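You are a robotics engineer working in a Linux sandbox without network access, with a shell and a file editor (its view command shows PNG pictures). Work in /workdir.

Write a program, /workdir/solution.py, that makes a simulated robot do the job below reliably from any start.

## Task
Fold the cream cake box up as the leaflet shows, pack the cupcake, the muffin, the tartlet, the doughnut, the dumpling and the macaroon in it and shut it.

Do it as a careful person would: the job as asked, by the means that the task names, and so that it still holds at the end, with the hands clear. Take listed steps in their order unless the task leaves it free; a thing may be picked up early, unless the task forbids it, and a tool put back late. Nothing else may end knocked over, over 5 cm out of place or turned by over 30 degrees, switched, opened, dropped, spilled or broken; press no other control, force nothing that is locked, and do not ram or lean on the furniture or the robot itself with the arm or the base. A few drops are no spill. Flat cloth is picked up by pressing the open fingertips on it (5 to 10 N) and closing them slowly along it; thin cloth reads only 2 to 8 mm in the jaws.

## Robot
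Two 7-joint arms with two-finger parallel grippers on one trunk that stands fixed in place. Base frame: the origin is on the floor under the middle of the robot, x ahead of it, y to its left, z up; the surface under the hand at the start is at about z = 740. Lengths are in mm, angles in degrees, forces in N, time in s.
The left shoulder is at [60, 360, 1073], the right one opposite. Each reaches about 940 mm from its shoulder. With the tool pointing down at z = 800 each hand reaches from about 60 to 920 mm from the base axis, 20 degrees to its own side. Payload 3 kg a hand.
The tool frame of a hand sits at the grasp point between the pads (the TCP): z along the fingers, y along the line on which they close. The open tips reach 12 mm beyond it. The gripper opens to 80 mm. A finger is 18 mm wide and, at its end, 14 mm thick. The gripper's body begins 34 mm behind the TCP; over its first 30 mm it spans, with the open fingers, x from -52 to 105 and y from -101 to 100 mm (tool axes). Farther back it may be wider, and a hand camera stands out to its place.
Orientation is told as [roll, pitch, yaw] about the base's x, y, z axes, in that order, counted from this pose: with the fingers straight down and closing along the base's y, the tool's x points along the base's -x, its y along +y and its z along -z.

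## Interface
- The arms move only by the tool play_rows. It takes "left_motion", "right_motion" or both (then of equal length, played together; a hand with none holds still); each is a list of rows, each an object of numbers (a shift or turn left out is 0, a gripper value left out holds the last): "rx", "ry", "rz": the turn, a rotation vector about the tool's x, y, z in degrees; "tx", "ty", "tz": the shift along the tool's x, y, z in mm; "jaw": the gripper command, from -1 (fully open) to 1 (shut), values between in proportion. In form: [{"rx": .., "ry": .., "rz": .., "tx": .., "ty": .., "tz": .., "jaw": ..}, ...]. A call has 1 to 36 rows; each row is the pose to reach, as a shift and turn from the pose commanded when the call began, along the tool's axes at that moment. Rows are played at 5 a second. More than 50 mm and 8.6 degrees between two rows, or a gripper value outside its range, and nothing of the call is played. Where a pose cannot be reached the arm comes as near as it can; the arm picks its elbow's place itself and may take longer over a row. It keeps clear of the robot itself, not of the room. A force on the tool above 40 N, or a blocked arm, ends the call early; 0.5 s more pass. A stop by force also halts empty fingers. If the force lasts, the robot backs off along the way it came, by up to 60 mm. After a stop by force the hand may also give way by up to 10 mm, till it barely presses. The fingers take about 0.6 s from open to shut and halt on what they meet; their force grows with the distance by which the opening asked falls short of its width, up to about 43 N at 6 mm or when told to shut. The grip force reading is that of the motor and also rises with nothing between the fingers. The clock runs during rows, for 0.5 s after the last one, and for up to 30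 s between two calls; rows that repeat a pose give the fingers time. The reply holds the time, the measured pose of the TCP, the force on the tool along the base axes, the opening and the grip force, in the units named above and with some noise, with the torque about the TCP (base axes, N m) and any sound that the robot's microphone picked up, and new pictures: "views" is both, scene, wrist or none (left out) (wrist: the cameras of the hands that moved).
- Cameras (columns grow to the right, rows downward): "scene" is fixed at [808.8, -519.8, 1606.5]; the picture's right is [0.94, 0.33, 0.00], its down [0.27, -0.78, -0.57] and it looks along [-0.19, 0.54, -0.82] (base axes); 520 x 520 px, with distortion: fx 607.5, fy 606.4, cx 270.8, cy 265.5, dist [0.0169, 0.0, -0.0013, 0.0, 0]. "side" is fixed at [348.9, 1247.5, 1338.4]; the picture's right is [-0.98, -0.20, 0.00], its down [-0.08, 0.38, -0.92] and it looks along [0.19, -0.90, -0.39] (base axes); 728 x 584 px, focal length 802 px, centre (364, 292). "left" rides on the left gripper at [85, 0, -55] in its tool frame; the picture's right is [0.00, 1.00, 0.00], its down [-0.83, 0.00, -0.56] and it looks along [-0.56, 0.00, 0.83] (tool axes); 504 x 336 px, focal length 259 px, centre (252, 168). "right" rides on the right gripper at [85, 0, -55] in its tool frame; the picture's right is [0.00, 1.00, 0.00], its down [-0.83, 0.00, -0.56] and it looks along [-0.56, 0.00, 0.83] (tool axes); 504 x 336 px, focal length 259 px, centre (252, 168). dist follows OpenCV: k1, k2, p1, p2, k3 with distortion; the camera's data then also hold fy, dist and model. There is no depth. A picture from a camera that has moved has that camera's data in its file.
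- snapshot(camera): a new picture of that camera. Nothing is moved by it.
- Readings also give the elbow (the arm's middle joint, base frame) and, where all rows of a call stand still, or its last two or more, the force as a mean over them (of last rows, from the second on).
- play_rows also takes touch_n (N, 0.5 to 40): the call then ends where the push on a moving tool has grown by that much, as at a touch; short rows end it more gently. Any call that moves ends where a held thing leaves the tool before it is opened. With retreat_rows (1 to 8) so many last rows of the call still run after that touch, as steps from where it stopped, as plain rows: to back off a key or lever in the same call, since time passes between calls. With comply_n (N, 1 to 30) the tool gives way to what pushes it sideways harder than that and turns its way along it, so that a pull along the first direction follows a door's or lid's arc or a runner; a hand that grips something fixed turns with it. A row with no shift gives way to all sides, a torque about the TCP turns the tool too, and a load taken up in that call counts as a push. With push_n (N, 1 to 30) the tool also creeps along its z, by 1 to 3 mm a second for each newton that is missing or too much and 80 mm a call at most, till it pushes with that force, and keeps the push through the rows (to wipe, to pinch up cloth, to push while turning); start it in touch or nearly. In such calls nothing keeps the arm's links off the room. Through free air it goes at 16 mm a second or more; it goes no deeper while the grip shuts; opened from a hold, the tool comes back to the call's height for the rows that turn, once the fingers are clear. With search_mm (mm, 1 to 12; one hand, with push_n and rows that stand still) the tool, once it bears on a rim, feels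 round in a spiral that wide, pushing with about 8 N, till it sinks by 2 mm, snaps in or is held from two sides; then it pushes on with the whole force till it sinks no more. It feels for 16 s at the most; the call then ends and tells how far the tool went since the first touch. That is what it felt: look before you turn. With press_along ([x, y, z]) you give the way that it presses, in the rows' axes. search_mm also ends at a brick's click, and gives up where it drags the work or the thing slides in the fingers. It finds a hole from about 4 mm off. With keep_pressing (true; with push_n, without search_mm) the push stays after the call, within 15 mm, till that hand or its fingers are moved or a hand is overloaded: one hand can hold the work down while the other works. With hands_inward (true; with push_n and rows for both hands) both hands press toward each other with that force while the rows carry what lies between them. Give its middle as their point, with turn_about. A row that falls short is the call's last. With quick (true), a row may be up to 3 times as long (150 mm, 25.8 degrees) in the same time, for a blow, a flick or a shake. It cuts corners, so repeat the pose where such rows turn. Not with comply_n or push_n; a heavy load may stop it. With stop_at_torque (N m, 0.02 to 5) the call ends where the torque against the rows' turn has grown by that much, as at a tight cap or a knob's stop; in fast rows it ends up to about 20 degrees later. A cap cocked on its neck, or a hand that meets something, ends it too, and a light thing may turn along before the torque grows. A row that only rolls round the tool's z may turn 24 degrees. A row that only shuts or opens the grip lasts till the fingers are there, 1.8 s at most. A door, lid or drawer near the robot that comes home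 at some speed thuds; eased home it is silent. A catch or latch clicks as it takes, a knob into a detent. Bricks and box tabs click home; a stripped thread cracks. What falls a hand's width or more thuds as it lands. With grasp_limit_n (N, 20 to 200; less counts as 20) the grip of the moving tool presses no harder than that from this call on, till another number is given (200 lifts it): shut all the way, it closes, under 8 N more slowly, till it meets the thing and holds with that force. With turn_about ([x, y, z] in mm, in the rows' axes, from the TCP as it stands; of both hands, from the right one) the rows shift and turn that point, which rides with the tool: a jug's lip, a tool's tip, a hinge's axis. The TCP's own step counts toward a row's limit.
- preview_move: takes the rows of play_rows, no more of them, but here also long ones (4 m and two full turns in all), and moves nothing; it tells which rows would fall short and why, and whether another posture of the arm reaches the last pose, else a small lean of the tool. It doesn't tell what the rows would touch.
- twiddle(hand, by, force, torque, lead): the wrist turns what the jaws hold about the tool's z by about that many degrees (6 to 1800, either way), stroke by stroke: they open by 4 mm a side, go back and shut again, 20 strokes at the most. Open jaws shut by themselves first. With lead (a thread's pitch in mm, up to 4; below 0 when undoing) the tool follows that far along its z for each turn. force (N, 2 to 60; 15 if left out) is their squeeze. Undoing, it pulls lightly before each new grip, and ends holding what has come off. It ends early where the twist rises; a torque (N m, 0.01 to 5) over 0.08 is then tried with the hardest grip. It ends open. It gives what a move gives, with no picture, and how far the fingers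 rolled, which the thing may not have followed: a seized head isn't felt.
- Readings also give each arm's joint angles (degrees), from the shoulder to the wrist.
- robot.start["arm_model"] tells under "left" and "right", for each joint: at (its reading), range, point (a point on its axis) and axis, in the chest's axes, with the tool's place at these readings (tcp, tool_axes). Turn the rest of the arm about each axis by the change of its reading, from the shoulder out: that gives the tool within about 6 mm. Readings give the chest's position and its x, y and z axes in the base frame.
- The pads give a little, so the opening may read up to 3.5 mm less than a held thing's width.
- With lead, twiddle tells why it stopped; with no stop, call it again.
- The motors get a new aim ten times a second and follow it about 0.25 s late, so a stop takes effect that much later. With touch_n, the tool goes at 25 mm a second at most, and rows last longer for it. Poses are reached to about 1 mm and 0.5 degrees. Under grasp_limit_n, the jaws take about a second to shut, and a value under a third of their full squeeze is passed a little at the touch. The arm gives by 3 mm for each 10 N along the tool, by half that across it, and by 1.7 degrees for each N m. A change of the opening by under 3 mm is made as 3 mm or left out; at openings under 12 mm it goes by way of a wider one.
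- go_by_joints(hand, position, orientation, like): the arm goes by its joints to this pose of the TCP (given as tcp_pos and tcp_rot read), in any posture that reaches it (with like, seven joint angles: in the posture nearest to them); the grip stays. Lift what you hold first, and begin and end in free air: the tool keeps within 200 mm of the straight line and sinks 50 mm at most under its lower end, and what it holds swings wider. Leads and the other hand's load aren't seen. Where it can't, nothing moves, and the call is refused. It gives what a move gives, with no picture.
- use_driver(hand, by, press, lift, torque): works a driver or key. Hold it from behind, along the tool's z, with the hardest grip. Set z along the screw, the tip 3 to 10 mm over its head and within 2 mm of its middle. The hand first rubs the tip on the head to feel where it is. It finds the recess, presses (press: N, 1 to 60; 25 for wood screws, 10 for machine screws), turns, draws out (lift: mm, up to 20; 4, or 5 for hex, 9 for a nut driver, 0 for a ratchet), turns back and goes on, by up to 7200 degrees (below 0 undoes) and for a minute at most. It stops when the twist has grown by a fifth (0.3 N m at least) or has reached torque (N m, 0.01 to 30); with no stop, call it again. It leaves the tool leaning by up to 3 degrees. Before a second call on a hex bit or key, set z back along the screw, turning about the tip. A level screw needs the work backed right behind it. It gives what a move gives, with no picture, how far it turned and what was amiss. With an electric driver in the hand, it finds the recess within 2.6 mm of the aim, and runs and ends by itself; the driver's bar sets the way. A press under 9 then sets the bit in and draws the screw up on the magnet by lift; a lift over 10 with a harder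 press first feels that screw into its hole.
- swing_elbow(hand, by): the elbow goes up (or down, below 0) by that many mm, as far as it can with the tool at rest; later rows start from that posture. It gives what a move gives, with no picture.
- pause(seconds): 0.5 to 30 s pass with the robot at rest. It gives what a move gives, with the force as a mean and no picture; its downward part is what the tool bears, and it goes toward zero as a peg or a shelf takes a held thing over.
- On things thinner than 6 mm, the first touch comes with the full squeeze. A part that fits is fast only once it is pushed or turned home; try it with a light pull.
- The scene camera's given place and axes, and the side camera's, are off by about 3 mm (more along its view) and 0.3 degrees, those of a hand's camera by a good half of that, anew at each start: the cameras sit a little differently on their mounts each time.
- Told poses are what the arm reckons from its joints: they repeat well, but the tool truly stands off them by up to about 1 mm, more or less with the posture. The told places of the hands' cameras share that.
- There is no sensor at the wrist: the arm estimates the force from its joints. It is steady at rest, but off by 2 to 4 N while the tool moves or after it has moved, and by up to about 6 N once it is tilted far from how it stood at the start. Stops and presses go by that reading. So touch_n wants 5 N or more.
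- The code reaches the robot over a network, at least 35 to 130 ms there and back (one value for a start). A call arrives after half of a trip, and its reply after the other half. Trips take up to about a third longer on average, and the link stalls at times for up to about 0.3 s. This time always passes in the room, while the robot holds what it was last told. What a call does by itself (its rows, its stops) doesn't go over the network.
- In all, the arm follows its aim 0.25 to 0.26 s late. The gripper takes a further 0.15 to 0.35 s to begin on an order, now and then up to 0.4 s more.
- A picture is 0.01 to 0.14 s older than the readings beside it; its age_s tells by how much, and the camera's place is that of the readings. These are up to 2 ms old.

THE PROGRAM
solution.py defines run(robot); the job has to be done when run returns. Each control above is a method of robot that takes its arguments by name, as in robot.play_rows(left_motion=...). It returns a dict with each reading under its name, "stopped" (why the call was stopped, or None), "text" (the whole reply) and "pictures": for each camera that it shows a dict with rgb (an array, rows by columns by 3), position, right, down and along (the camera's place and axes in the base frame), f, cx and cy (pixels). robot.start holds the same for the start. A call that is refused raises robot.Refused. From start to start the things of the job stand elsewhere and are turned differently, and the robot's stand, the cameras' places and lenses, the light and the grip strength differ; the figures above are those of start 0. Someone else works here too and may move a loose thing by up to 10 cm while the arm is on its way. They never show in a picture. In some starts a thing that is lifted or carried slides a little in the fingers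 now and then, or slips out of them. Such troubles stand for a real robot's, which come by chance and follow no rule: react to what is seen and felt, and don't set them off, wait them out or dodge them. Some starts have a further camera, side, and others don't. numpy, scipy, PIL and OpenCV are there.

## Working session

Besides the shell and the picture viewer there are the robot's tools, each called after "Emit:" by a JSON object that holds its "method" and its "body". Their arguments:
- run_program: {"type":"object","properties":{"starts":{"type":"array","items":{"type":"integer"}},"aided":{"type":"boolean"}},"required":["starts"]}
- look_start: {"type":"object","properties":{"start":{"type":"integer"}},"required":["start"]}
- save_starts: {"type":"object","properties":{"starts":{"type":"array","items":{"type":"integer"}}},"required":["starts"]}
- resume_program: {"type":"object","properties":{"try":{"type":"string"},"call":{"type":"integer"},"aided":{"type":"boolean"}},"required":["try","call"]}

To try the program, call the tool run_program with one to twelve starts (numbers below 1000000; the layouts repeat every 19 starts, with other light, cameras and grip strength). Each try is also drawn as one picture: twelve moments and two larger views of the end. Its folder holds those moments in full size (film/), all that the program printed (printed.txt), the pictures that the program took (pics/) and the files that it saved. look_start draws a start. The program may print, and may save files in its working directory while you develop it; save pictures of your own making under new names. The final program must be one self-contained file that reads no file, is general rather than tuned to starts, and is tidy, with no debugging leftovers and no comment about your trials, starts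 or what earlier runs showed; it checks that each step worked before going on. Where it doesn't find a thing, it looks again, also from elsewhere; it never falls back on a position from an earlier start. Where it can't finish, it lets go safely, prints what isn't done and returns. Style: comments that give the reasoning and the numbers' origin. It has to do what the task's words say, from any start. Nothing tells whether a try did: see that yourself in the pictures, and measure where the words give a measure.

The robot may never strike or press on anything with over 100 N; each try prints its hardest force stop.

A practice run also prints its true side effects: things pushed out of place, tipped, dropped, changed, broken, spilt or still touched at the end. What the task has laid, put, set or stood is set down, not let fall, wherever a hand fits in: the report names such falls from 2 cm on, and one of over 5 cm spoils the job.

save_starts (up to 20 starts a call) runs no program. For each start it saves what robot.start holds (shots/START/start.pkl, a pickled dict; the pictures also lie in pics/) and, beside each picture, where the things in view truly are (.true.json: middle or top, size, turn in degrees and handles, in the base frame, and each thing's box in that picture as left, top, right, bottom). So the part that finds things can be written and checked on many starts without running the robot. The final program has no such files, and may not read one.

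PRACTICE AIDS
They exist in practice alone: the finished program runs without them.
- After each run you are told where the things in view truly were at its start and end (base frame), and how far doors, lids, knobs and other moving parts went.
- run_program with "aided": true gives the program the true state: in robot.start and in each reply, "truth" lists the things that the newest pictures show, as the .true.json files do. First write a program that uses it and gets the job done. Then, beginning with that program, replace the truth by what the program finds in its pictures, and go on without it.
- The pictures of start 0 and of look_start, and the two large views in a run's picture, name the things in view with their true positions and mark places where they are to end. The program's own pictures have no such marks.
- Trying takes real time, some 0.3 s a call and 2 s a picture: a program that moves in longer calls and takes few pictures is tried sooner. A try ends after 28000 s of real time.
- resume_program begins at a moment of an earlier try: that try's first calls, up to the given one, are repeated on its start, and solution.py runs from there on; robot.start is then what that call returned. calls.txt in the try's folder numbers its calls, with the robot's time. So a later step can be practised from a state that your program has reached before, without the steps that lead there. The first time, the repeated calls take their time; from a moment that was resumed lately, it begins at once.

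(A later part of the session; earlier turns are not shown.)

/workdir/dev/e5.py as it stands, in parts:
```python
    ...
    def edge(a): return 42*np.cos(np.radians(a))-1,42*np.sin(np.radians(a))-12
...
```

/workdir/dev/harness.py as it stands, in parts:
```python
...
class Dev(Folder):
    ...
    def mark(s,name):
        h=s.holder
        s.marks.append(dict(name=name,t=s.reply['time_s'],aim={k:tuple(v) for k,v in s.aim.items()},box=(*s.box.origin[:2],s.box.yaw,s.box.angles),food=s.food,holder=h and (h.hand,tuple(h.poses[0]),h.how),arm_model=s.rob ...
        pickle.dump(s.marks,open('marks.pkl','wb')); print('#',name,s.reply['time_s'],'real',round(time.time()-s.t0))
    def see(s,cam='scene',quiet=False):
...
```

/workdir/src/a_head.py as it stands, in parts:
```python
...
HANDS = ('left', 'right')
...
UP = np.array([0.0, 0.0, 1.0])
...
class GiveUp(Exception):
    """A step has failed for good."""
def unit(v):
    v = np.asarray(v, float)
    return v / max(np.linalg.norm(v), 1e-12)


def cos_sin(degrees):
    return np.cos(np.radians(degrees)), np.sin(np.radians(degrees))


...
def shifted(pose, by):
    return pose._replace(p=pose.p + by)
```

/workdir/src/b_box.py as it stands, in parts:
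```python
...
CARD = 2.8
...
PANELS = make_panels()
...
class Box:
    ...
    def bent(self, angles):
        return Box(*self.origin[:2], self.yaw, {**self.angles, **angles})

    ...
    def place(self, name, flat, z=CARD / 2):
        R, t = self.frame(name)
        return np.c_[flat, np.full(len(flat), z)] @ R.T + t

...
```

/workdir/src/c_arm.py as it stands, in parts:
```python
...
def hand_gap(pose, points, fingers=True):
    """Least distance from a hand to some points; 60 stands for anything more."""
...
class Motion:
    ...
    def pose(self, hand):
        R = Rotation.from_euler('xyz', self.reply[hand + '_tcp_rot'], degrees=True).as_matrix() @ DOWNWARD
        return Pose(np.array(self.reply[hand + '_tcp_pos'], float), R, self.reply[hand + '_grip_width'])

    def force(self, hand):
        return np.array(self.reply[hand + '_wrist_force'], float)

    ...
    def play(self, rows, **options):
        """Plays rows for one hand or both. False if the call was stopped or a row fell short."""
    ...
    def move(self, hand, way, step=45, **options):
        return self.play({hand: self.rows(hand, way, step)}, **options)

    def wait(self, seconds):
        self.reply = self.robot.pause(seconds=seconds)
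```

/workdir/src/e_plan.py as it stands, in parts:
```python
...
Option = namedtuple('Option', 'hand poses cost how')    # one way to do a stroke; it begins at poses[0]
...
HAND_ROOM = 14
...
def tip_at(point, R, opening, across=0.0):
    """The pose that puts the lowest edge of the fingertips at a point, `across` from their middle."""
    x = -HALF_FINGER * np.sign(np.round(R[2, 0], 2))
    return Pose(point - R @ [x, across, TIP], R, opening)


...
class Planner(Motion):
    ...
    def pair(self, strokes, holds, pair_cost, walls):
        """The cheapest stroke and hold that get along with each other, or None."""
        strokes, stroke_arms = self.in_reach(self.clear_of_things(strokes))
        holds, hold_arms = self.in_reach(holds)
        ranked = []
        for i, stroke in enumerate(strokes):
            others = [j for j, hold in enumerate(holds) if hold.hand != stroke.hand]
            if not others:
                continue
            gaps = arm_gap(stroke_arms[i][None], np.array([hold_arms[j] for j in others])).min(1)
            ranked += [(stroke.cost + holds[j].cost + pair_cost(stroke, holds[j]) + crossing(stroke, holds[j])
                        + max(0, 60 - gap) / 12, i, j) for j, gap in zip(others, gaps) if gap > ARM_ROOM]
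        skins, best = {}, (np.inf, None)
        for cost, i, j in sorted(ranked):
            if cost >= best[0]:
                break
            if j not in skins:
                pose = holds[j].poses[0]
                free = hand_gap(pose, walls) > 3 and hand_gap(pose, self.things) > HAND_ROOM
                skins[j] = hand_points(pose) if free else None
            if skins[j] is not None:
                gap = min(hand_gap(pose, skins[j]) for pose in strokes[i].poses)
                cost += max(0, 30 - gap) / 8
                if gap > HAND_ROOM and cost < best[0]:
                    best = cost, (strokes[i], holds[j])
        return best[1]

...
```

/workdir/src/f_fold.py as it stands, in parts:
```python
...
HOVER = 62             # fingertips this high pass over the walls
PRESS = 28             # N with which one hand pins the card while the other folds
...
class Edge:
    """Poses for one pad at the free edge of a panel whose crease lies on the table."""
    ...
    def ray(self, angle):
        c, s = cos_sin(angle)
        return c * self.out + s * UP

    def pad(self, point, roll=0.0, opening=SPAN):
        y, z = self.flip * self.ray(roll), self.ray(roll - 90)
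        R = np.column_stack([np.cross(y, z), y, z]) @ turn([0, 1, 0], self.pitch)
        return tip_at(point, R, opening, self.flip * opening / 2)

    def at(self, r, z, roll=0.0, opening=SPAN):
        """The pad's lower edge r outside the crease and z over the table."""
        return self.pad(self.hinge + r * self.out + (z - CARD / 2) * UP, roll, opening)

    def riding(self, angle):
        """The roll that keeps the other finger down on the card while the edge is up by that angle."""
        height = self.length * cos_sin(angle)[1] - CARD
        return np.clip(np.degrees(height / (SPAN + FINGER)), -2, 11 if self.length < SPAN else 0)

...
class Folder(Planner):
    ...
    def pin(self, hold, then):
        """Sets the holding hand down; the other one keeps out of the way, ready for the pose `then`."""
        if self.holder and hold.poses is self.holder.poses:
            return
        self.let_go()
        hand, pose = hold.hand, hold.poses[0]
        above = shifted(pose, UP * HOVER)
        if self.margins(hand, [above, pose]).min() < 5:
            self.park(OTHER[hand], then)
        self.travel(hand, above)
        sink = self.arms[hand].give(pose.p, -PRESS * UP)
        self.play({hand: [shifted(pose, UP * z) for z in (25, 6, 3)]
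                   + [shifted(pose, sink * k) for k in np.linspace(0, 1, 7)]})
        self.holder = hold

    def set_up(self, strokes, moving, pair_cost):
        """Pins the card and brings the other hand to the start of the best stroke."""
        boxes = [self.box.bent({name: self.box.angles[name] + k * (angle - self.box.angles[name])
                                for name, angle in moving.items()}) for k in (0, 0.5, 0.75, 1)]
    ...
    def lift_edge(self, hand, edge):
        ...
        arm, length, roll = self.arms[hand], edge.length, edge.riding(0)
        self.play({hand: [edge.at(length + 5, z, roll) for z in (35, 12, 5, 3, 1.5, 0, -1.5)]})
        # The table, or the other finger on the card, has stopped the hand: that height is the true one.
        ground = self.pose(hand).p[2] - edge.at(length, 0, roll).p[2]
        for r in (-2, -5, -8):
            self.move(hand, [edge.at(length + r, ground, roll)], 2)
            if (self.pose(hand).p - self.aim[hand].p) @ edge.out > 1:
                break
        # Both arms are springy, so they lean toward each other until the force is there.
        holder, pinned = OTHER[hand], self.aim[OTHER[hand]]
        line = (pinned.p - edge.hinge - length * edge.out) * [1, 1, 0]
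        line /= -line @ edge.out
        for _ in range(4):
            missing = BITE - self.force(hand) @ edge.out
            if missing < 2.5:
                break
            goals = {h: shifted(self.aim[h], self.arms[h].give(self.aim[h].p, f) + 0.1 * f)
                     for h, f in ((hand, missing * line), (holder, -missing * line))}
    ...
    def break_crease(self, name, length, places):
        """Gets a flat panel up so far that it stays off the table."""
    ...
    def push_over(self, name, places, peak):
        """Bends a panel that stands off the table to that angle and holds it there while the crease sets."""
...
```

```bash
cd /workdir && for f in dev/harness.py dev/mk.py dev/dry.py dev/x1.py dev/x3.py dev/x6.py dev/x7.py dev/x8.py dev/ortho.py dev/tile.py; do echo "#### $f"; cat $f; done; ls runs | tail -15; cat runs/047*/printed.txt | tail -30
```

```text
#### dev/harness.py

# ---- dev harness
import pickle, time
np.set_printoptions(suppress=True, linewidth=200, precision=1)
def truth_list(r):
    t=r.get('truth'); return t if isinstance(t,list) else t['things']
class Dev(Folder):
    quiet=False
    def __init__(s,robot):
        if 'arm_model' not in robot.start: robot.start['arm_model']=STATE['arm_model']
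        super().__init__(robot); s.marks=[]; s.food={}; s.t0=time.time()
        if STATE:
            s.aim={h:Pose(*p) for h,p in STATE['aim'].items()}; s.box=Box(*STATE['box']); s.food=STATE['food']; s.mkthings()
            h=STATE['holder']; s.holder=h and Option(h[0],[Pose(*h[1])],0,h[2])
            for k in HANDS:
                if np.linalg.norm(s.force(k))<5 and np.linalg.norm(s.aim[k].p-s.pose(k).p)>3: s.aim[k]=s.pose(k)._replace(w=s.aim[k].w); print('resync',k)
    def mkthings(s):
        a=np.radians(np.arange(0,360,20))
        s.things=np.vstack([np.c_[c[0]+23*np.cos(a),c[1]+23*np.sin(a),a*0+z] for c in s.food.values() for z in(752,770)]+[np.zeros((0,3))])
    def mark(s,name):
        h=s.holder
        s.marks.append(dict(name=name,t=s.reply['time_s'],aim={k:tuple(v) for k,v in s.aim.items()},box=(*s.box.origin[:2],s.box.yaw,s.box.angles),food=s.food,holder=h and (h.hand,tuple(h.poses[0]),h.how),arm_model=s.robot.start['arm_model']))
        pickle.dump(s.marks,open('marks.pkl','wb')); print('#',name,s.reply['time_s'],'real',round(time.time()-s.t0))
    def see(s,cam='scene',quiet=False):
        L=truth_list(s.robot.snapshot(camera=cam))
        T={t['name'][15:]:t for t in L if t['name'].startswith('cream')}
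        for t in L:
            if t['name'] in('cupcake','muffin','tartlet','doughnut','dumpling','macaroon'): s.food[t['name']]=t['centre']
        s.mkthings()
        A=dict(s.box.angles) if s.box else dict.fromkeys(PANELS,0.0)
        new={k:v['now'] for k,v in T.items() if 'now' in v}; ch={k:v for k,v in new.items() if abs(v-A[k])>0.5}; A.update(new)
        if '' in T: s.box=Box(*T['']['centre'][:2],T['']['yaw'],A)
        else: s.box=s.box.bent(A)
        if not s.quiet: print('   SEE',cam,ch,[T['']['centre'],T['']['yaw'],T['']['tilt']] if '' in T else None,len(T))
        s.T=T; return T
    def play(s,rows,**k):
        ok=super().play(rows,**k)
        for h in rows:
            p=s.pose(h); F=s.force(h)
            if not s.quiet and (np.linalg.norm(F)>4.5 or not ok): print(' ',h[0],s.reply['time_s'],s.box.local(p.p),'e',(p.p-rows[h][-1].p)@s.box.axes,'F',F@s.box.axes,'T',np.round(np.array(s.reply[h+'_torque'])@s.box.axes*10,0),'w',p.w,'| oF',s.force(OTHER[h])@s.box.axes)
        ex=[l for l in s.reply['text'].split('\n') if l and not l.startswith(('time_s','left_','right_','chest','stops so','left joints','right joints'))]
        if ex or not ok: print('  TXT',str(ex)[:130] if ex else s.reply['text'][:200])
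        return ok
    def pair(s,*a):
        t=time.time(); c=super().pair(*a)
        if c:
            d=lambda o:(o.hand,round(s.arms[o.hand].yaw(o.poses[0])-s.box.yaw),round(np.degrees(np.arcsin(o.poses[0].R[2,0]))))
            print('  PAIR',d(c[0]),[x for x in c[0].how if np.isscalar(x)],'hold',d(c[1]),c[1].how,round(time.time()-t,1),'s')
        return c
#### dev/mk.py
# mk.py experiment [run_folder mark]  -> builds solution.py (dev version); prints call number for resume
import sys,glob,pickle,base64,os
src=''.join(open(f).read() for f in sorted(glob.glob('/workdir/src/[a-y]_*.py')))
st=None
if len(sys.argv)>2:
    d=glob.glob(f'/workdir/runs/{sys.argv[2]}*')[0]
    st=[m for m in pickle.load(open(d+'/marks.pkl','rb')) if m['name']==sys.argv[3]][-1]
    n=[l.split()[0] for l in open(d+'/calls.txt') if l.split()[0].isdigit() and float(l.split()[1])<=st['t']+0.051 and 'snapshot' not in l]
    print('resume',os.path.basename(d),'call',n[-1])
s='\nimport pickle,base64\nSTATE=pickle.loads(base64.b64decode(%r))\n'%base64.b64encode(pickle.dumps(st))
open('/workdir/solution.py','w').write(src+s+open('/workdir/dev/harness.py').read()+open(f'/workdir/dev/{sys.argv[1]}.py').read())
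#### dev/dry.py
import sys,json,pickle,numpy as np,os
G={}; exec(open('/workdir/solution.py').read(),G); Rot=G['Rotation']; D=G['DOWNWARD']
class Fake:
    def __init__(s,n):
        s.start=pickle.load(open(f'/workdir/shots/{n}/start.pkl','rb')); s.r=dict(s.start)
        s.r['truth']=json.load(open(f'/workdir/shots/{n}/pics/000_scene.true.json'))['things']; s.r['text']=''; s.r['stopped']=None
        for t in s.r['truth']: t.pop('now',0)
    def snapshot(s,**k): return s.r
    def pause(s,**k): s.r['time_s']+=k['seconds']; return s.r
    def play_rows(s,**k):
        for h in('left','right'):
            if h+'_motion' not in k: continue
            p=np.array(s.r[h+'_tcp_pos']); R=Rot.from_euler('xyz',s.r[h+'_tcp_rot'],degrees=True).as_matrix()@D; P0,S0=p,R
            for w in k[h+'_motion']:
                P=p+R@[w['tx'],w['ty'],w['tz']]; S=R@Rot.from_rotvec([w['rx'],w['ry'],w['rz']],degrees=True).as_matrix()
                assert np.linalg.norm(P-P0)<50 and np.degrees(Rot.from_matrix(S0.T@S).magnitude())<8.6,(P-P0,np.degrees(Rot.from_matrix(S0.T@S).magnitude()))
                P0,S0=P,S; s.r[h+'_grip_width']=40*(1-w['jaw'])
            s.r[h+'_tcp_pos']=P; s.r[h+'_tcp_rot']=Rot.from_matrix(S@D).as_euler('xyz',degrees=True); n=len(k[h+'_motion'])
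        s.r['time_s']=round(s.r['time_s']+0.6+n/5,1)
        return s.r
Dev=G['Dev']
def wrap(name,after):
    f=getattr(Dev,name)
    def g(s,*a,**k):
        r=f(s,*a,**k); after(s,*a); return r
    setattr(Dev,name,g)
rp=Dev.break_crease
def bc(s,name,*a): s.cur=name; return rp(s,name,*a)
Dev.break_crease=bc
wrap('lift_edge',lambda s,*a:s.box.angles.update({s.cur:20}))
wrap('push_over',lambda s,n,*a:s.box.angles.update({n:80}))
wrap('fold_ear',lambda s,n,*a:s.box.angles.update({n:82}))
import builtins
G['print']=lambda *a,**k: builtins.print(*a) if not str(a[0]).startswith('   SEE') else None
os.chdir('/tmp')
for n in sys.argv[1:]:
    print('=====',n)
    try: G['run'](Fake(int(n)))
    except G['GiveUp'] as e: print('GIVEUP',e)
#### dev/x1.py
def run(robot):
    d=Dev(robot); d.see()
    P=(-50,-25,0,25,50)
    for s in('left','right'):
        d.break_crease(s+' side',42,P); d.mark(s+' break')
    for s in('right','left'):
        d.push_over(s+' side',P,136); d.mark(s+' side')
    for e in('left front','right front','right back','left back'):
        d.fold_ear(e+' ear'); d.mark(e)
#### dev/x3.py
def run(robot):
    d=Dev(robot); d.see()
    for e in('left front','right front','right back','left back'):
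        d.fold_ear(e+' ear'); d.mark(e)
    d.break_crease('front wall',89.5,(-20,0,20)); d.mark('front break')
#### dev/x6.py
def run(robot):
    d=Dev(robot); d.see('right')
    ev=d.box.axes[:,1]; W=28
    def back(R,p,w=W): return Pose(p-TIP*R[:,2]-(w/2+FINGER)*R[:,1]*np.sign(R[:,1]@ev),R,w)
    def pose(R,u,a,t,i,clear=0):
        b=d.box.bent({'front wall':a,'wall top':t,'inner wall':i})
        if a+t+i<90: p=b.place('inner wall',np.array([[u,-166.]]),0)[0]+7*R[:,2]
        else: p=b.place('inner wall',np.array([[u,-159.]]),0)[0]
        return back(R,p-clear*ev)
    strokes=[]
    for hand,u,yaw,pitch in product(HANDS,(-10,0,10),(0,180),(0,)):
        R=upright(d.box.yaw+yaw,pitch)
        p=pose(R,u,12,8,1,8)
        strokes.append(Option(hand,[at_height(p,TABLE+74),p,pose(R,u,60,60,10),at_height(pose(R,u,88,82,10),TABLE+25)],abs(u)/40,(u,R)))
    s=d.set_up(strokes,{'front wall':90},lambda a,b:abs(b.how[0]-a.how[0])/30+b.how[1]/100); h=s.hand; u,R=s.how
    d.see(h); d.mark('ready')
    d.move(h,[pose(R,u,12.5,8,1,8)],20)
    for way in (((12.5,8,1),(15,14,6),(18,24,11),(20,38,13),(24,52,13),(28,66,12)),((40,64,10),(52,62,9),(64,60,8)),((74,60,8),(82,62,8)),((86,72,9),(88,82,10))):
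        d.move(h,[pose(R,u,*x) for x in way],14); d.see(h); d.see('scene')
    d.mark('level')
    c=d.box.point(u,-78.5+W/2,0)
    for z in (40,34,28,21,14):
        d.move(h,[Pose(c+UP*(z+TIP),R,W)],3); d.see(h)
    d.mark('wiped')
    for w in (20,13,6):
        c=d.box.point(u,-78+max(w,9.5)/2,14+TIP)
        d.move(h,[Pose(c,R,w)]*3,3); d.see(h)
    d.mark('pinched')
    d.move(h,[Pose(c,R,26)]*4,3); d.see(h)
    d.move(h,[Pose(c+UP*80,R,26)],20); d.see(h); d.see('scene'); d.mark('rolled')
#### dev/x7.py
def run(robot):
    d=Dev(robot); d.see('right'); h='right'; d.quiet=True
    P=d.aim[h]; eu=d.box.axes[:,0]
    def go(dz,w,n=2,yaw=0,roll=0,dv=0,k=1):
        p=Pose(P.p+UP*dz+dv*d.box.axes[:,1],turn(UP,yaw)@turn(eu,roll)@P.R,w); a=d.aim[h]
        rows=d.rows(h,[p],2)
        if k>1:
            rv=Rotation.from_matrix(p.R@a.R.T).as_rotvec()
            rows=[Pose(a.p+(p.p-a.p)*s,Rotation.from_rotvec(rv*s).as_matrix()@a.R,w) for s in np.arange(1,k+1)/k]
        d.play({h:rows+[p]*n}); T=d.see(h)
        A=d.box.angles; a,t,i=[A[k] for k in('front wall','wall top','inner wall')]
        print((dz,w,yaw,roll),'w',d.reply['right_grip_width'],d.reply['right_grip_force'],'F',d.force(h)@d.box.axes,a,t,i,'tab',np.round(d.box.local(d.box.place('inner wall',np.array([[50,-170.3]]))[0]),2).tolist())
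        return t>82
    (go(0,6.6,4) or go(-6,6.6) or go(-6,9.7,4) or go(-6,9.7,yaw=9,k=10) or go(-6,9.7,k=10) or go(-6,0,4) or go(-6,0,roll=-5,dv=2,k=6) or go(-6,0,roll=5,dv=-2,k=10)
     or go(-6,0,yaw=12,k=12) or go(0,0))
    d.mark('pinched')
    go(0,d.aim[h].w); go(0,26,4)
    d.move(h,[shifted(d.aim[h],UP*80)],20); d.see(h); d.see('scene'); d.mark('rolled')
#### dev/x8.py
def run(robot):
    d=Dev(robot); d.see('right')
    for n,P in(('left lid wing',(-30,0,30)),('right lid wing',(-30,0,30)),('lid flap',(-55,0,55))):
        d.break_crease(n,PANELS[n].length,P); d.mark(n+' break')
        d.push_over(n,P,152); d.mark(n)
#### dev/ortho.py
import json,cv2,numpy as np,sys
def cam(f):
    c=json.load(open(f+'.json')); c={k:np.array(v) if isinstance(v,list) else v for k,v in c.items()}
    c['rgb']=cv2.imread(f+'.png')[:,:,::-1]; return c
def proj(c,P):
    d=P-c['position']; z=d@c['along']; x=d@c['right']/z; y=d@c['down']/z
    if 'dist' in c:
        k1,k2,p1,p2,k3=c['dist']; r2=x*x+y*y; g=1+k1*r2+k2*r2**2+k3*r2**3
        x,y=x*g+2*p1*x*y+p2*(r2+2*x*x),y*g+p1*(r2+2*y*y)+2*p2*x*y
    return np.stack([c['cx']+c['f']*x,c['cy']+c.get('fy',c['f'])*y],-1)
if __name__=='__main__':
    S=4
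    v,u=np.meshgrid(np.arange(-185*S,315*S)/S,np.arange(-155*S,155*S)/S)
    a=np.radians(-8.0)
    P=np.stack([465+u*np.cos(a)-v*np.sin(a),131+u*np.sin(a)+v*np.cos(a),u*0+743],-1)
    best=np.full(u.shape,1e9); out=np.zeros(u.shape+(3,),np.uint8)
    for n in (16,17,18,19):
        c=cam(f'runs/002_start5/pics/{n:03d}_left'); q=proj(c,P).astype(np.float32)-0.5
        im=cv2.remap(c['rgb'],q[...,0],q[...,1],cv2.INTER_CUBIC)
        d=np.abs(q[...,0]-252)
        bad=(q[...,1]<0)|(q[...,1]>335)|(d>251)|((q[...,1]>228)&(d>90))
        d=np.where(bad,1e8,d); m=d<best; out[m]=im[m]; best[m]=d[m]
    out=out[:,:,::-1].copy()
    for x in range(-180,315,20):
        cv2.line(out,((x+185)*S,0),((x+185)*S,2000),(255,0,0),1); cv2.putText(out,str(x),((x+185)*S+2,12),0,0.45,(255,255,255),1)
    for x in range(-140,155,20):
        cv2.line(out,(0,(x+155)*S),(2000,(x+155)*S),(255,0,0),1); cv2.putText(out,str(x),(2,(x+155)*S-2),0,0.45,(255,255,255),1)
    cv2.imwrite('dev/a.png',out)
#### dev/tile.py
import sys,cv2,numpy as np
# tile.py out cols scale [r] files...
out,cols,sc=sys.argv[1],int(sys.argv[2]),float(sys.argv[3]); fs=sys.argv[4:]
r=False
if fs[0]=='r': r=True; fs=fs[1:]
ims=[]
for f in fs:
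    im=cv2.imread(f)
    if r: im=im[::-1,::-1].copy()
    im=cv2.resize(im,None,fx=sc,fy=sc,interpolation=cv2.INTER_CUBIC if sc>1 else cv2.INTER_AREA)
    cv2.putText(im,'/'.join(f.split('/')[-3::2])[:-4],(3,14),0,0.5,(0,0,255),1)
    ims.append(im)
H=max(i.shape[0] for i in ims); W=max(i.shape[1] for i in ims)
ims=[cv2.copyMakeBorder(i,0,H-i.shape[0],0,W-i.shape[1],0) for i in ims]
while len(ims)%cols: ims.append(ims[0]*0)
cv2.imwrite(out,np.vstack([np.hstack(ims[i:i+cols]) for i in range(0,len(ims),cols)]))
034_start0
035_start0
036_start0
037_start0
038_start0
039_start0
040_start0
041_start0
042_start0
043_start0
044_start0
045_start0
046_start0
047_start0
048_start0
   SEE right {} [[576.0, 107.0, 742.0], 2.0, 0] 10
   SEE right {} [[576.0, 107.0, 742.0], 2.0, 0] 10
  r 471.4 [-94.1 177.7  19.6] e [ 1.7 -2.4  6. ] F [-0.  -1.3  9.4] T [-7. -2.  1.] w 75.8 | oF [-0.5 -1.6  5.3]
  l 476.4 [ 68.5 239.4  18. ] e [2.7 1.9 2.5] F [ 2.6  3.5 13.9] T [ 1. -2.  2.] w 0.0 | oF [-1.7 -1.1  0.6]
  l 477.9 [ 62.3 235.5  17.9] e [4.3 2.4 5.6] F [ 6.2  3.2 19. ] T [ 1. -3.  2.] w 0.0 | oF [-2.8 -0.7  0.2]
  l 479.3 [ 57.1 233.3  17.7] e [6.5 4.4 8.4] F [ 9.1  6.6 26.7] T [ 2. -1.  0.] w 0.0 | oF [-2.6 -0.4  1. ]
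  r 480.7 [-43.5 181.6  29. ] e [-0.3 -1.7 -1.7] F [-4.8 -2.4 -2.4] T [ 2. -3. -1.] w 75.8 | oF [12.6  7.7 29.1]
  l 480.7 [ 51.3 230.3  17.9] e [ 8.2  5.7 11.7] F [12.6  7.7 29.1] T [-4.  2.  2.] w 0.0 | oF [-4.8 -2.4 -2.4]
  l 484.2 [ 73.8 241.3  18.2] e [-0.  -0.7 -0.6] F [-3.1 -0.1  4.4] T [-1. -5.  2.] w 0.0 | oF [ 0.3 -0.5  2.1]
   SEE right {} [[577.0, 107.0, 742.0], 2.0, 0] 10
   SEE right {} [[577.0, 107.0, 742.0], 2.0, 0] 10
  r 488.8 [-94.2 177.7  19.7] e [ 1.6 -2.4  6.1] F [1.5 1.8 9.7] T [-7.  0.  4.] w 75.8 | oF [-2.5 -0.2  3.7]
  l 493.8 [ 67.7 239.7  17.9] e [2.8 2.2 2.4] F [ 4.6  1.6 11.8] T [-0. -2.  1.] w 0.0 | oF [-1.3 -0.6  1.5]
  l 495.4 [ 61.9 236.5  18.2] e [5.  3.5 5.9] F [ 3.7  3.5 18.7] T [ 2. -5.  1.] w 0.0 | oF [-1.6 -1.   2.4]
  l 496.9 [ 55.6 233.3  17.6] e [6.6 4.8 8.6] F [ 7.3  7.4 24.9] T [ 0. -4. -0.] w 0.0 | oF [-1.2  1.   3. ]
  l 498.5 [ 49.3 229.8  17.8] e [ 8.3  6.  12. ] F [10.3  8.4 30.4] T [-2. -2.  0.] w 0.0 | oF [-2.6 -1.4  0.6]
  l 502.0 [ 72.8 241.7  18.1] e [-0.  -0.3 -0.7] F [-3.6  1.1  8.1] T [-3. -5.  2.] w 0.0 | oF [-0.3 -0.4  0.8]
   SEE right {} [[578.0, 106.0, 742.0], 2.0, 0] 10
   SEE right {} [[578.0, 106.0, 742.0], 2.0, 0] 10
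Traceback (most recent call last):
  File "solution.py", line 752, in run
    d.break_crease(n,PANELS[n].length,P); d.mark(n+' break')
    ~~~~~~~~~~~~~~^^^^^^^^^^^^^^^^^^^^^^
  File "solution.py", line 620, in break_crease
    raise GiveUp(f'the {name} does not come up')
<run_path>.GiveUp: the left lid wing does not come up
```

View /workdir/start0/pics/000_scene.png

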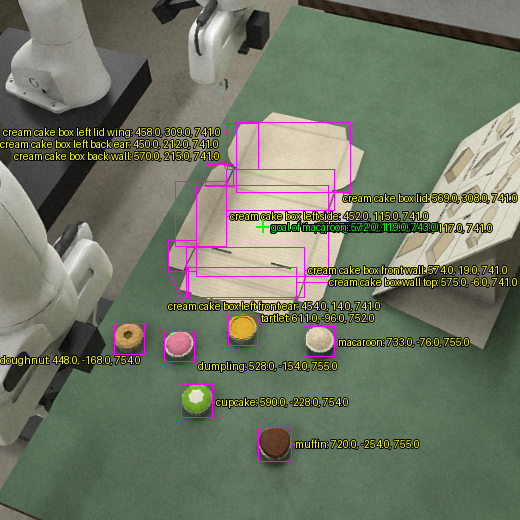

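```bash
cd /workdir
python3 - <<'E'
import re
p='/workdir/src/e_plan.py'; s=open(p).read()
s=s.replace("""                free = hand_gap(pose, walls) > 3 and hand_gap(pose, self.things) > HAND_ROOM
""","""                free = (all(hand_gap(shifted(pose, UP * z), walls) > 3 for z in (0, 15, 30, 45))
                        and hand_gap(pose, self.things) > HAND_ROOM)
""")
open(p,'w').write(s)
p='/workdir/src/f_fold.py'; s=open(p).read()
s=s.replace("""        self.holder = hold

""","""        self.holder = hold
        if self.force(hand)[2] < PRESS / 2:
            raise GiveUp('the card is not pinned')

""")
s=s.replace("""                break
        # Both arms are springy""","""                break
        else:
            raise GiveUp('the pad finds no edge')
        # Both arms are springy""")
open(p,'w').write(s)
E
cat > dev/x8.py <<'E'
def run(robot):
    d=Dev(robot); d.see('right')
    for n,P in(('left lid wing',(-30,0,30)),('right lid wing',(-30,0,30))):
        d.break_crease(n,PANELS[n].length,P); d.mark(n+' break')
        d.push_over(n,P,152); d.mark(n)
E
python3 dev/mk.py x8 047 seated
```

```text
resume 047_start0 call 248
```

Emit:
{"method": "resume_program", "body": {"try": "047_start0", "call": 248, "aided": true}}

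```text
start 0: the program crashed; ended at 505 s after 59 calls; force stops 1, the hardest at 42 N; side effects: order box is still touched; picture: runs/049_start0/film.png
truly, at the start (base frame, mm): cream cake box middle [572.0, 117.0, 741.0], turned 1.0 degrees; cupcake middle [590.0, -228.0, 754.0], turned -3.0 degrees; cream cake box inside top [572.0, 119.0, 743.0], turned 1.0 degrees; muffin middle [720.0, -254.0, 755.0], turned -153.0 degrees; tartlet middle [611.0, -96.0, 752.0], turned 5.0 degrees; doughnut middle [448.0, -168.0, 754.0], turned 89.0 degrees; dumpling middle [528.0, -154.0, 755.0], turned -11.0 degrees; macaroon middle [733.0, -76.0, 755.0], turned 81.0 degrees; cream cake box left side middle [452.0, 115.0, 741.0], turned to 0.0 degrees (shut 90.0, open 0.0); cream cake box back wall middle [570.0, 215.0, 741.0], turned to -0.0 degrees (shut 90.0, open 0.0); cream cake box left back ear middle [450.0, 212.0, 741.0], turned to 0.0 degrees (shut 90.0, open 0.0); cream cake box front wall middle [574.0, 19.0, 741.0], turned to -0.0 degrees (shut 90.0, open 0.0); cream cake box left front ear middle [454.0, 14.0, 741.0], turned to -0.0 degrees (shut 90.0, open 0.0); cream cake box lid middle [569.0, 308.0, 741.0], turned to 0.0 degrees (shut 90.0, open 0.0); cream cake box left lid wing middle [458.0, 309.0, 741.0], turned to 0.0 degrees (shut 90.0, open 0.0); cream cake box wall top middle [575.0, -6.0, 741.0], turned to -0.0 degrees (shut 90.0, open 0.0)
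truly, at the end (base frame, mm): cream cake box middle [587.0, 145.0, 741.0], turned -22.0 degrees; cupcake middle [590.0, -228.0, 754.0], turned -3.0 degrees; cream cake box inside top [588.0, 146.0, 743.0], turned -22.0 degrees; muffin middle [720.0, -254.0, 755.0], turned -153.0 degrees; tartlet middle [611.0, -96.0, 752.0], turned 5.0 degrees; doughnut middle [448.0, -168.0, 754.0], turned 89.0 degrees; dumpling middle [528.0, -154.0, 755.0], turned -11.0 degrees; macaroon middle [733.0, -76.0, 755.0], turned 81.0 degrees; cream cake box right side middle [679.0, 108.0, 763.0], turned to 88.6 degrees (shut 90.0, open 0.0); cream cake box left lid wing middle [556.0, 366.0, 742.0], turned to 0.8 degrees (shut 90.0, open 0.0); cream cake box right back ear middle [684.0, 185.0, 763.0], turned to 90.8 degrees (shut 90.0, open 0.0); cream cake box left back ear middle [545.0, 243.0, 763.0], turned to 83.3 degrees (shut 90.0, open 0.0); cream cake box back wall middle [623.0, 236.0, 741.0], turned to 0.0 degrees (shut 90.0, open 0.0); cream cake box inner wall middle [561.0, 80.0, 764.0], turned to 97.9 degrees (shut 90.0, open 0.0); cream cake box front wall middle [558.0, 73.0, 763.0], turned to 89.4 degrees (shut 90.0, open 0.0); cream cake box lid middle [658.0, 322.0, 742.0], turned to -0.0 degrees (shut 90.0, open 0.0)
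truly, parts that move: cream cake box left side turns from 90 (shut) to 0 (open) degrees: 0 at the start, 0 to 88.8 on the way, 88.8 at the end; cream cake box back wall turns from 90 (shut) to 0 (open) degrees: -0 at the start, -0 to 0.1 on the way, 0 at the end; cream cake box left back ear turns from 90 (shut) to 0 (open) degrees: 0 at the start, 0 to 83.5 on the way, 83.3 at the end; cream cake box front wall turns from 90 (shut) to 0 (open) degrees: -0 at the start, -0 to 89.4 on the way, 89.4 at the end; cream cake box left front ear turns from 90 (shut) to 0 (open) degrees: -0 at the start, -0 to -0 on the way, -0 at the end; cream cake box lid turns from 90 (shut) to 0 (open) degrees: 0 at the start, -0.1 to 0 on the way, -0 at the end; cream cake box left lid wing turns from 90 (shut) to 0 (open) degrees: 0 at the start, 0 to 1.5 on the way, 0.8 at the end; cream cake box wall top turns from 90 (shut) to 0 (open) degrees: -0 at the start, -0 to 81 on the way, 81 at the end
 e [ 8.6 -1.1 13. ] F [ 6.6 -6.8 21.6] T [ 4. -1. -0.] w 0.0 | oF [-1.7  2.2  0.8]
  r 477.5 [49.5 36.6 14. ] e [ 8.1 -0.5 12.6] F [ 5.7 -6.5 22.1] T [1. 0. 2.] w 0.0 | oF [-1.3  1.6 -0.3]
  r 479.4 [36.4 46.5 14.1] e [ 8.1 -0.4 12.2] F [ 7.1 -5.8 21.9] T [ 2. -1.  0.] w 0.0 | oF [0.  2.2 0.5]
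  l 481.3 [-60.3 142.3  24. ] e [-5.8 10.8 -1.8] F [0.4 1.5 0.3] T [ 0.  0. -0.] w 75.8 | oF [-0.4 -1.1  3.1]
  r 481.3 [33.  49.2 14.5] e [18.8 -7.9 12.1] F [-0.4 -1.1  3.1] T [0. 1. 1.] w 0.0 | oF [0.4 1.5 0.3]
  TXT ['stopped in row 7 (left hand): the arm was blocked (hand on the other arm); the commanded pose is now the measured one']
  r 485.6 [65.2 23.9 14.2] e [-0.9  5.6 13.4] F [-8.6  4.5 23.1] T [ 0. -1. -0.] w 0.0 | oF [-2.5  1.4  0. ]
   SEE left {} [[585.0, 142.0, 741.0], -17.0, 0] 10
   SEE left {} [[586.0, 142.0, 741.0], -17.0, 0] 10
  l 489.8 [-95.6 175.7  14. ] e [0.1 0.7 2.1] F [-2.1  2.4  4.9] T [-1. -3. -1.] w 75.8 | oF [-7.5  3.3 23.1]
  l 491.1 [-89.7 175.7  14.3] e [-1.   0.7  0.3] F [-2.8  3.8  0.2] T [-1. -3.  0.] w 76.2 | oF [-7.   0.3 23.8]
  l 492.0 [-87.6 176.   14.5] e [-1.9  1.   0.5] F [-6.9  3.7  2.5] T [-1. -3.  0.] w 76.2 | oF [-3.4  2.6 22.4]
  l 493.6 [-85.6 172.9  14.8] e [-6.4  6.1 -1.1] F [-15.2  11.9   3.1] T [ 1.  3. -4.] w 77.8 | oF [  9.  -11.7  23.1]
  r 493.6 [70.2 18.8 14.2] e [11.4 -3.4 13.1] F [  9.  -11.7  23.1] T [-0. -2.  0.] w 0.0 | oF [-15.2  11.9   3.1]
  r 494.6 [62.3 25.2 14.2] e [ 7.4  0.1 12.9] F [ 5.9 -6.3 23.7] T [ 2. -0.  2.] w 0.0 | oF [-0.4  1.2  0.7]
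  r 496.5 [48.6 35.4 14. ] e [ 7.5  0.2 12.2] F [ 6.1 -4.6 21.7] T [ 3. -0.  1.] w 0.0 | oF [-1.   1.3  0.9]
  r 498.4 [34.8 45.3 14.2] e [ 7.2  0.3 11.7] F [ 5.9 -6.  20.8] T [ 2. -0. -1.] w 0.0 | oF [-0.4  1.6  0.9]
  r 502.6 [67.4 20.3 13.9] e [-0.8  5.1 13.1] F [-8.3  2.6 23.9] T [ 4. -2. -1.] w 0.0 | oF [0.  0.6 1. ]
   SEE left {} [[587.0, 145.0, 741.0], -22.0, 0] 10
   SEE left {} [[587.0, 145.0, 741.0], -22.0, 0] 10
Traceback (most recent call last):
  File "solution.py", line 757, in run
    d.break_crease(n,PANELS[n].length,P); d.mark(n+' break')
    ~~~~~~~~~~~~~~^^^^^^^^^^^^^^^^^^^^^^
  File "solution.py", line 627, in break_crease
    raise GiveUp(f'the {name} does not come up')
<run_path>.GiveUp: the left lid wing does not come up
```

```bash
cd /workdir && head -24 runs/049_start0/printed.txt
```

```text
resync left
   SEE right {} [[579.0, 123.0, 742.0], -1.0, 0] 10
  PAIR ('left', -90, 0) [30, -1, 0] hold ('right', 60, 0) (80, 18) 2.7 s
  r 415.2 [79.8 17.8 14.2] e [ 3.4  2.9 13.4] F [ 1.8  0.  21.2] T [3. 1. 0.] w 0.0 | oF [-1.7  0.9  1.7]
   SEE left {'right side': 88.6} [[587.0, 123.0, 741.0], -1.0, 0] 10
  l 419.6 [-94.6 175.   14. ] e [ 1.1 -0.   2.3] F [-1.2  4.4  5.6] T [-3. -2.  1.] w 75.8 | oF [ 2.2  0.3 21.2]
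  l 420.9 [-90.9 175.1  14. ] e [-2.2  0.1  0. ] F [-6.4  2.4  3.5] T [-2. -3. -1.] w 76.2 | oF [ 3.2  0.8 20.9]
  l 422.5 [-89.5 171.8  14.6] e [-6.3  4.  -2.1] F [-16.5  11.7   3.4] T [ 2.  1. -5.] w 77.4 | oF [15.2 -9.  21.7]
  r 422.5 [69.7 18.9 14.4] e [10.1 -4.1 14.2] F [15.2 -9.  21.7] T [2. 3. 1.] w 0.0 | oF [-16.5  11.7   3.4]
  r 423.4 [63.9 24.6 14. ] e [ 7.1 -0.9 13.9] F [ 7.8 -7.4 22.9] T [ 1. -2.  1.] w 0.0 | oF [0.4 0.8 1.2]
  r 425.6 [50.7 36.7 14.1] e [ 7.  -0.9 14.7] F [ 7.1 -8.5 25. ] T [ 3. -1. -1.] w 0.0 | oF [-0.1  0.5  1.6]
  l 427.8 [-65.5 144.9  25.8] e [ 0.  -0.   0.3] F [-3.8  2.7  0.5] T [-2. -4. -1.] w 75.8 | oF [  9.1 -11.   25.9]
  r 427.8 [39.8 47.1 14.2] e [ 9.  -2.1 15.4] F [  9.1 -11.   25.9] T [6. 1. 3.] w 0.0 | oF [-3.8  2.7  0.5]
  r 432.6 [67.6 20.8 14.2] e [-0.8  6.  13.4] F [-5.7  7.3 23.8] T [ 1. -0.  0.] w 0.0 | oF [ 0.6  0.4 -1. ]
   SEE left {'left lid wing': 1.1} [[586.0, 127.0, 741.0], -5.0, 0] 10
   SEE left {} [[586.0, 127.0, 741.0], -5.0, 0] 10
  l 436.7 [-94.9 174.5  14.2] e [ 0.8 -0.5  2.5] F [-0.6  1.2  6.4] T [-0.  0.  1.] w 75.8 | oF [-5.4  4.4 24. ]
  l 438.0 [-89.3 175.   13.9] e [-0.6 -0.  -0.3] F [-4.1  3.   1. ] T [-1. -2. -2.] w 76.2 | oF [-4.3  1.8 23.9]
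  l 439.0 [-87.5 175.4  14.1] e [-1.8  0.4 -0.1] F [-6.3  3.6  3.7] T [-1. -3. -0.] w 76.2 | oF [-2.2  1.6 23.7]
  l 440.5 [-84.5 169.7  14.7] e [-4.6  2.3 -2. ] F [-11.9   7.5   1.8] T [ 1.  0. -3.] w 77.1 | oF [12.  -9.2 22.1]
  r 440.5 [70.  19.9 14.2] e [10.7 -3.8 13.7] F [12.  -9.2 22.1] T [-1. -1.  3.] w 0.0 | oF [-11.9   7.5   1.8]
  r 441.9 [59.9 28.3 14.1] e [ 6.2 -0.3 13.8] F [ 6.5 -8.  23.4] T [ 3.  1. -1.] w 0.0 | oF [-2.1  0.7  1.5]
  r 443.8 [48.5 38.8 14.3] e [ 6.8 -0.2 14.4] F [ 7.1 -6.7 22.3] T [ 3. -0.  1.] w 0.0 | oF [-1.1  0.5  1.3]
  l 445.7 [-63.  145.1  25. ] e [-1.7  2.2 -0.2] F [-8.3  6.4  2. ] T [-3. -8. -3.] w 75.8 | oF [ 15.  -12.8  22.5]
```

View /workdir/runs/049_start0/film.png

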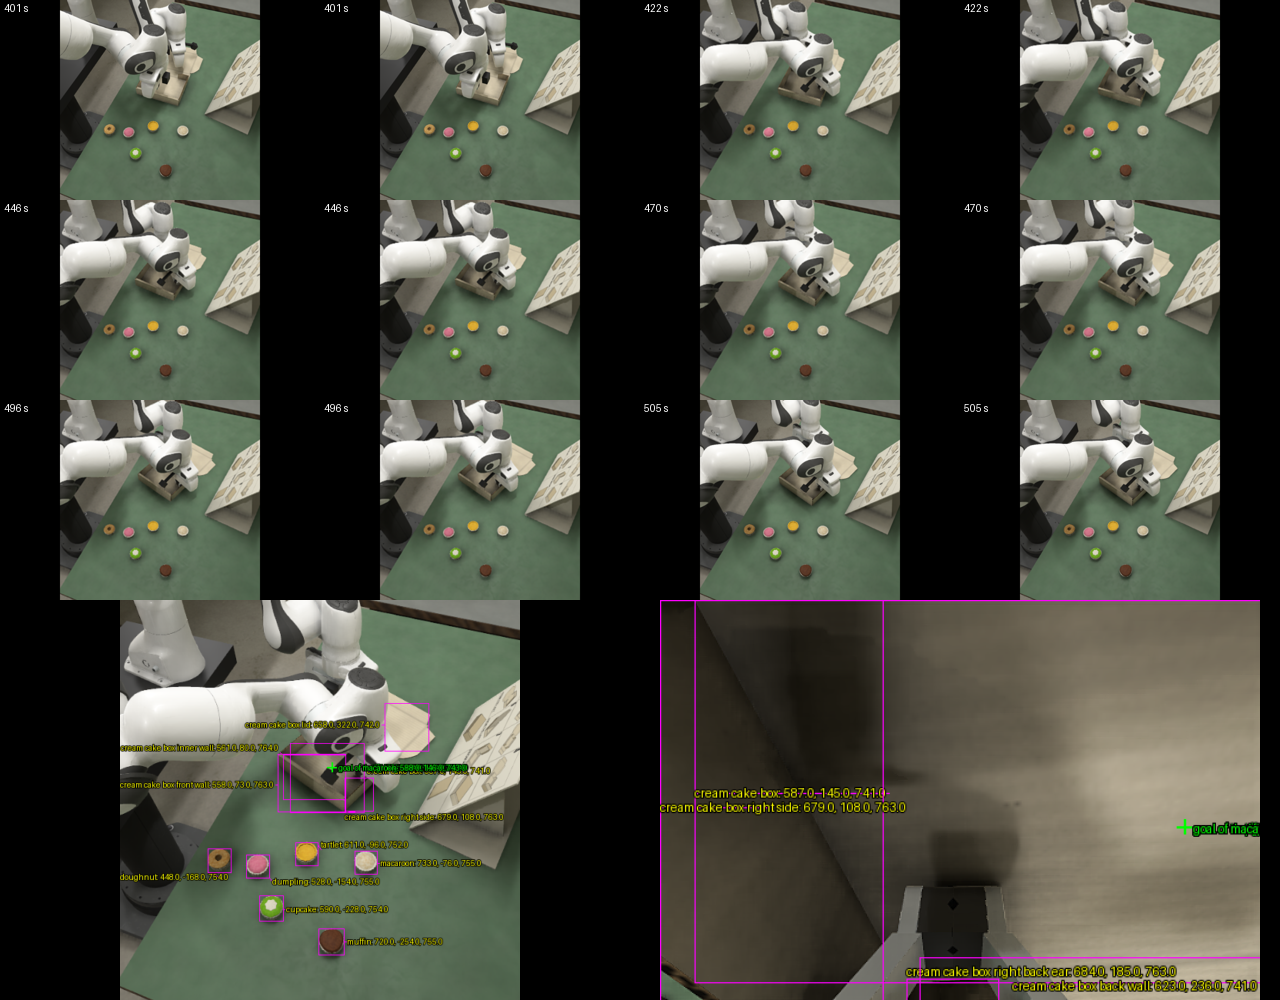

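```bash
cd /workdir
cat > dev/x9.py <<'E'
def raise_lid(d):
    L=221.5; name='back wall'
    def up(edge,a,s,w,roll=0): return edge.pad(edge.hinge+L*edge.ray(a)+CARD/2*edge.ray(a-90)-s*UP,roll,w)
    strokes=[]
    for hand,along,flip in product(HANDS,(-55,0,55),(1,-1)):
        e=Edge(d.box,name,L,along,flip,0)
        strokes.append(Option(hand,[e.at(L+5,HOVER),e.at(L+5,0),up(e,60,3,40),up(e,92,24,16)],0,(along,flip,0)))
    s=d.set_up(strokes,{name:90},lambda a,b:abs(b.how[0]+a.how[0])/60); h=s.hand
    d.see(h); e=Edge(d.box,name,L,*s.how); roll=e.riding(0)
    d.play({h:[e.at(L+5,z,roll) for z in (35,12,5,3,1.5,0,-1.5)]})
    g=d.pose(h).p[2]-e.at(L,0,roll).p[2]
    d.move(h,[e.at(L-8,g,roll)],2)
    d.move(h,[shifted(up(e,a,-g,76,roll*(a<5)),-k*e.out) for a,k in((2,8),(6,7),(12,6),(20,4),(30,2))],25); d.see(h)
    d.move(h,[up(e,a,k,w) for a,k,w in((45,4,60),(60,8,40),(75,14,24),(85,20,16),(92,24,16))],30); d.see(h)
    d.wait(4); d.mark('lid up')
    def grip(a,roll,w):
        return e.pad(e.hinge+187*e.ray(a)+10.5*e.ray(90+roll)+max(w,2.8)/2*e.ray(roll),roll,max(w,2.8))._replace(w=w)
    d.move(h,[grip(88,0,0)]*4); d.see(h)
    d.move(h,[grip(a,0,0) for a in np.linspace(83,45,8)]); d.see(h)
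    d.move(h,[grip(a,0,0) for a in np.linspace(40,3,8)]); d.see(h)
    d.wait(3)
    d.move(h,[grip(3,0,40)]*3+[grip(20,0,50),shifted(grip(30,0,50),UP*50)],20); d.see(h); d.mark('flap')
def wing(d,side):
    sg=-1 if side=='left' else 1; name=side+' lid wing'
    def fork(flip,beta,roll,w):
        dg=d.box.axes@unit([sg,1,0]); c,s=cos_sin(roll)
        y,z=flip*(c*dg-s*UP),-(c*UP+s*dg); R=np.column_stack([np.cross(y,z),y,z])
        p=d.box.bent({'back wall':beta,'lid':0}).place('lid',[[sg*85.4,201]],CARD)[0]
        return tip_at(p,R,w,-flip*w/2)
    strokes=[Option(h,[shifted(fork(f,8,12,76),UP*70),fork(f,8,12,76),fork(f,1,0,22)],0,(f,)) for h,f in product(HANDS,(1,-1))]
    s=d.set_up(strokes,{name:90,'back wall':10},lambda a,b:-b.how[1]/30); h=s.hand; f=s.how[0]
    d.see(h)
    d.move(h,[fork(f,8,12,76)],20); d.see(h)
    d.move(h,[fork(f,8,12,w) for w in(68,62,58,54,54)],20); d.see(h)
    d.move(h,[fork(f,*x) for x in((7,9,54),(5,6,51),(3,3,51),(1.5,0,48))],20); d.see(h)
    d.move(h,[fork(f,1.5,0,w) for w in(44,40,36,32,28,24,21,21)],20); d.see(h)
    d.move(h,[fork(f,1.5,0,50)]*2+[shifted(fork(f,1.5,0,50),UP*80)],20); d.see(h); d.mark(name)
def run(robot):
    d=Dev(robot); d.see('right')
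    raise_lid(d); wing(d,'right'); wing(d,'left')
E
python3 dev/mk.py x9 047 seated
```

```text
resume 047_start0 call 248
```

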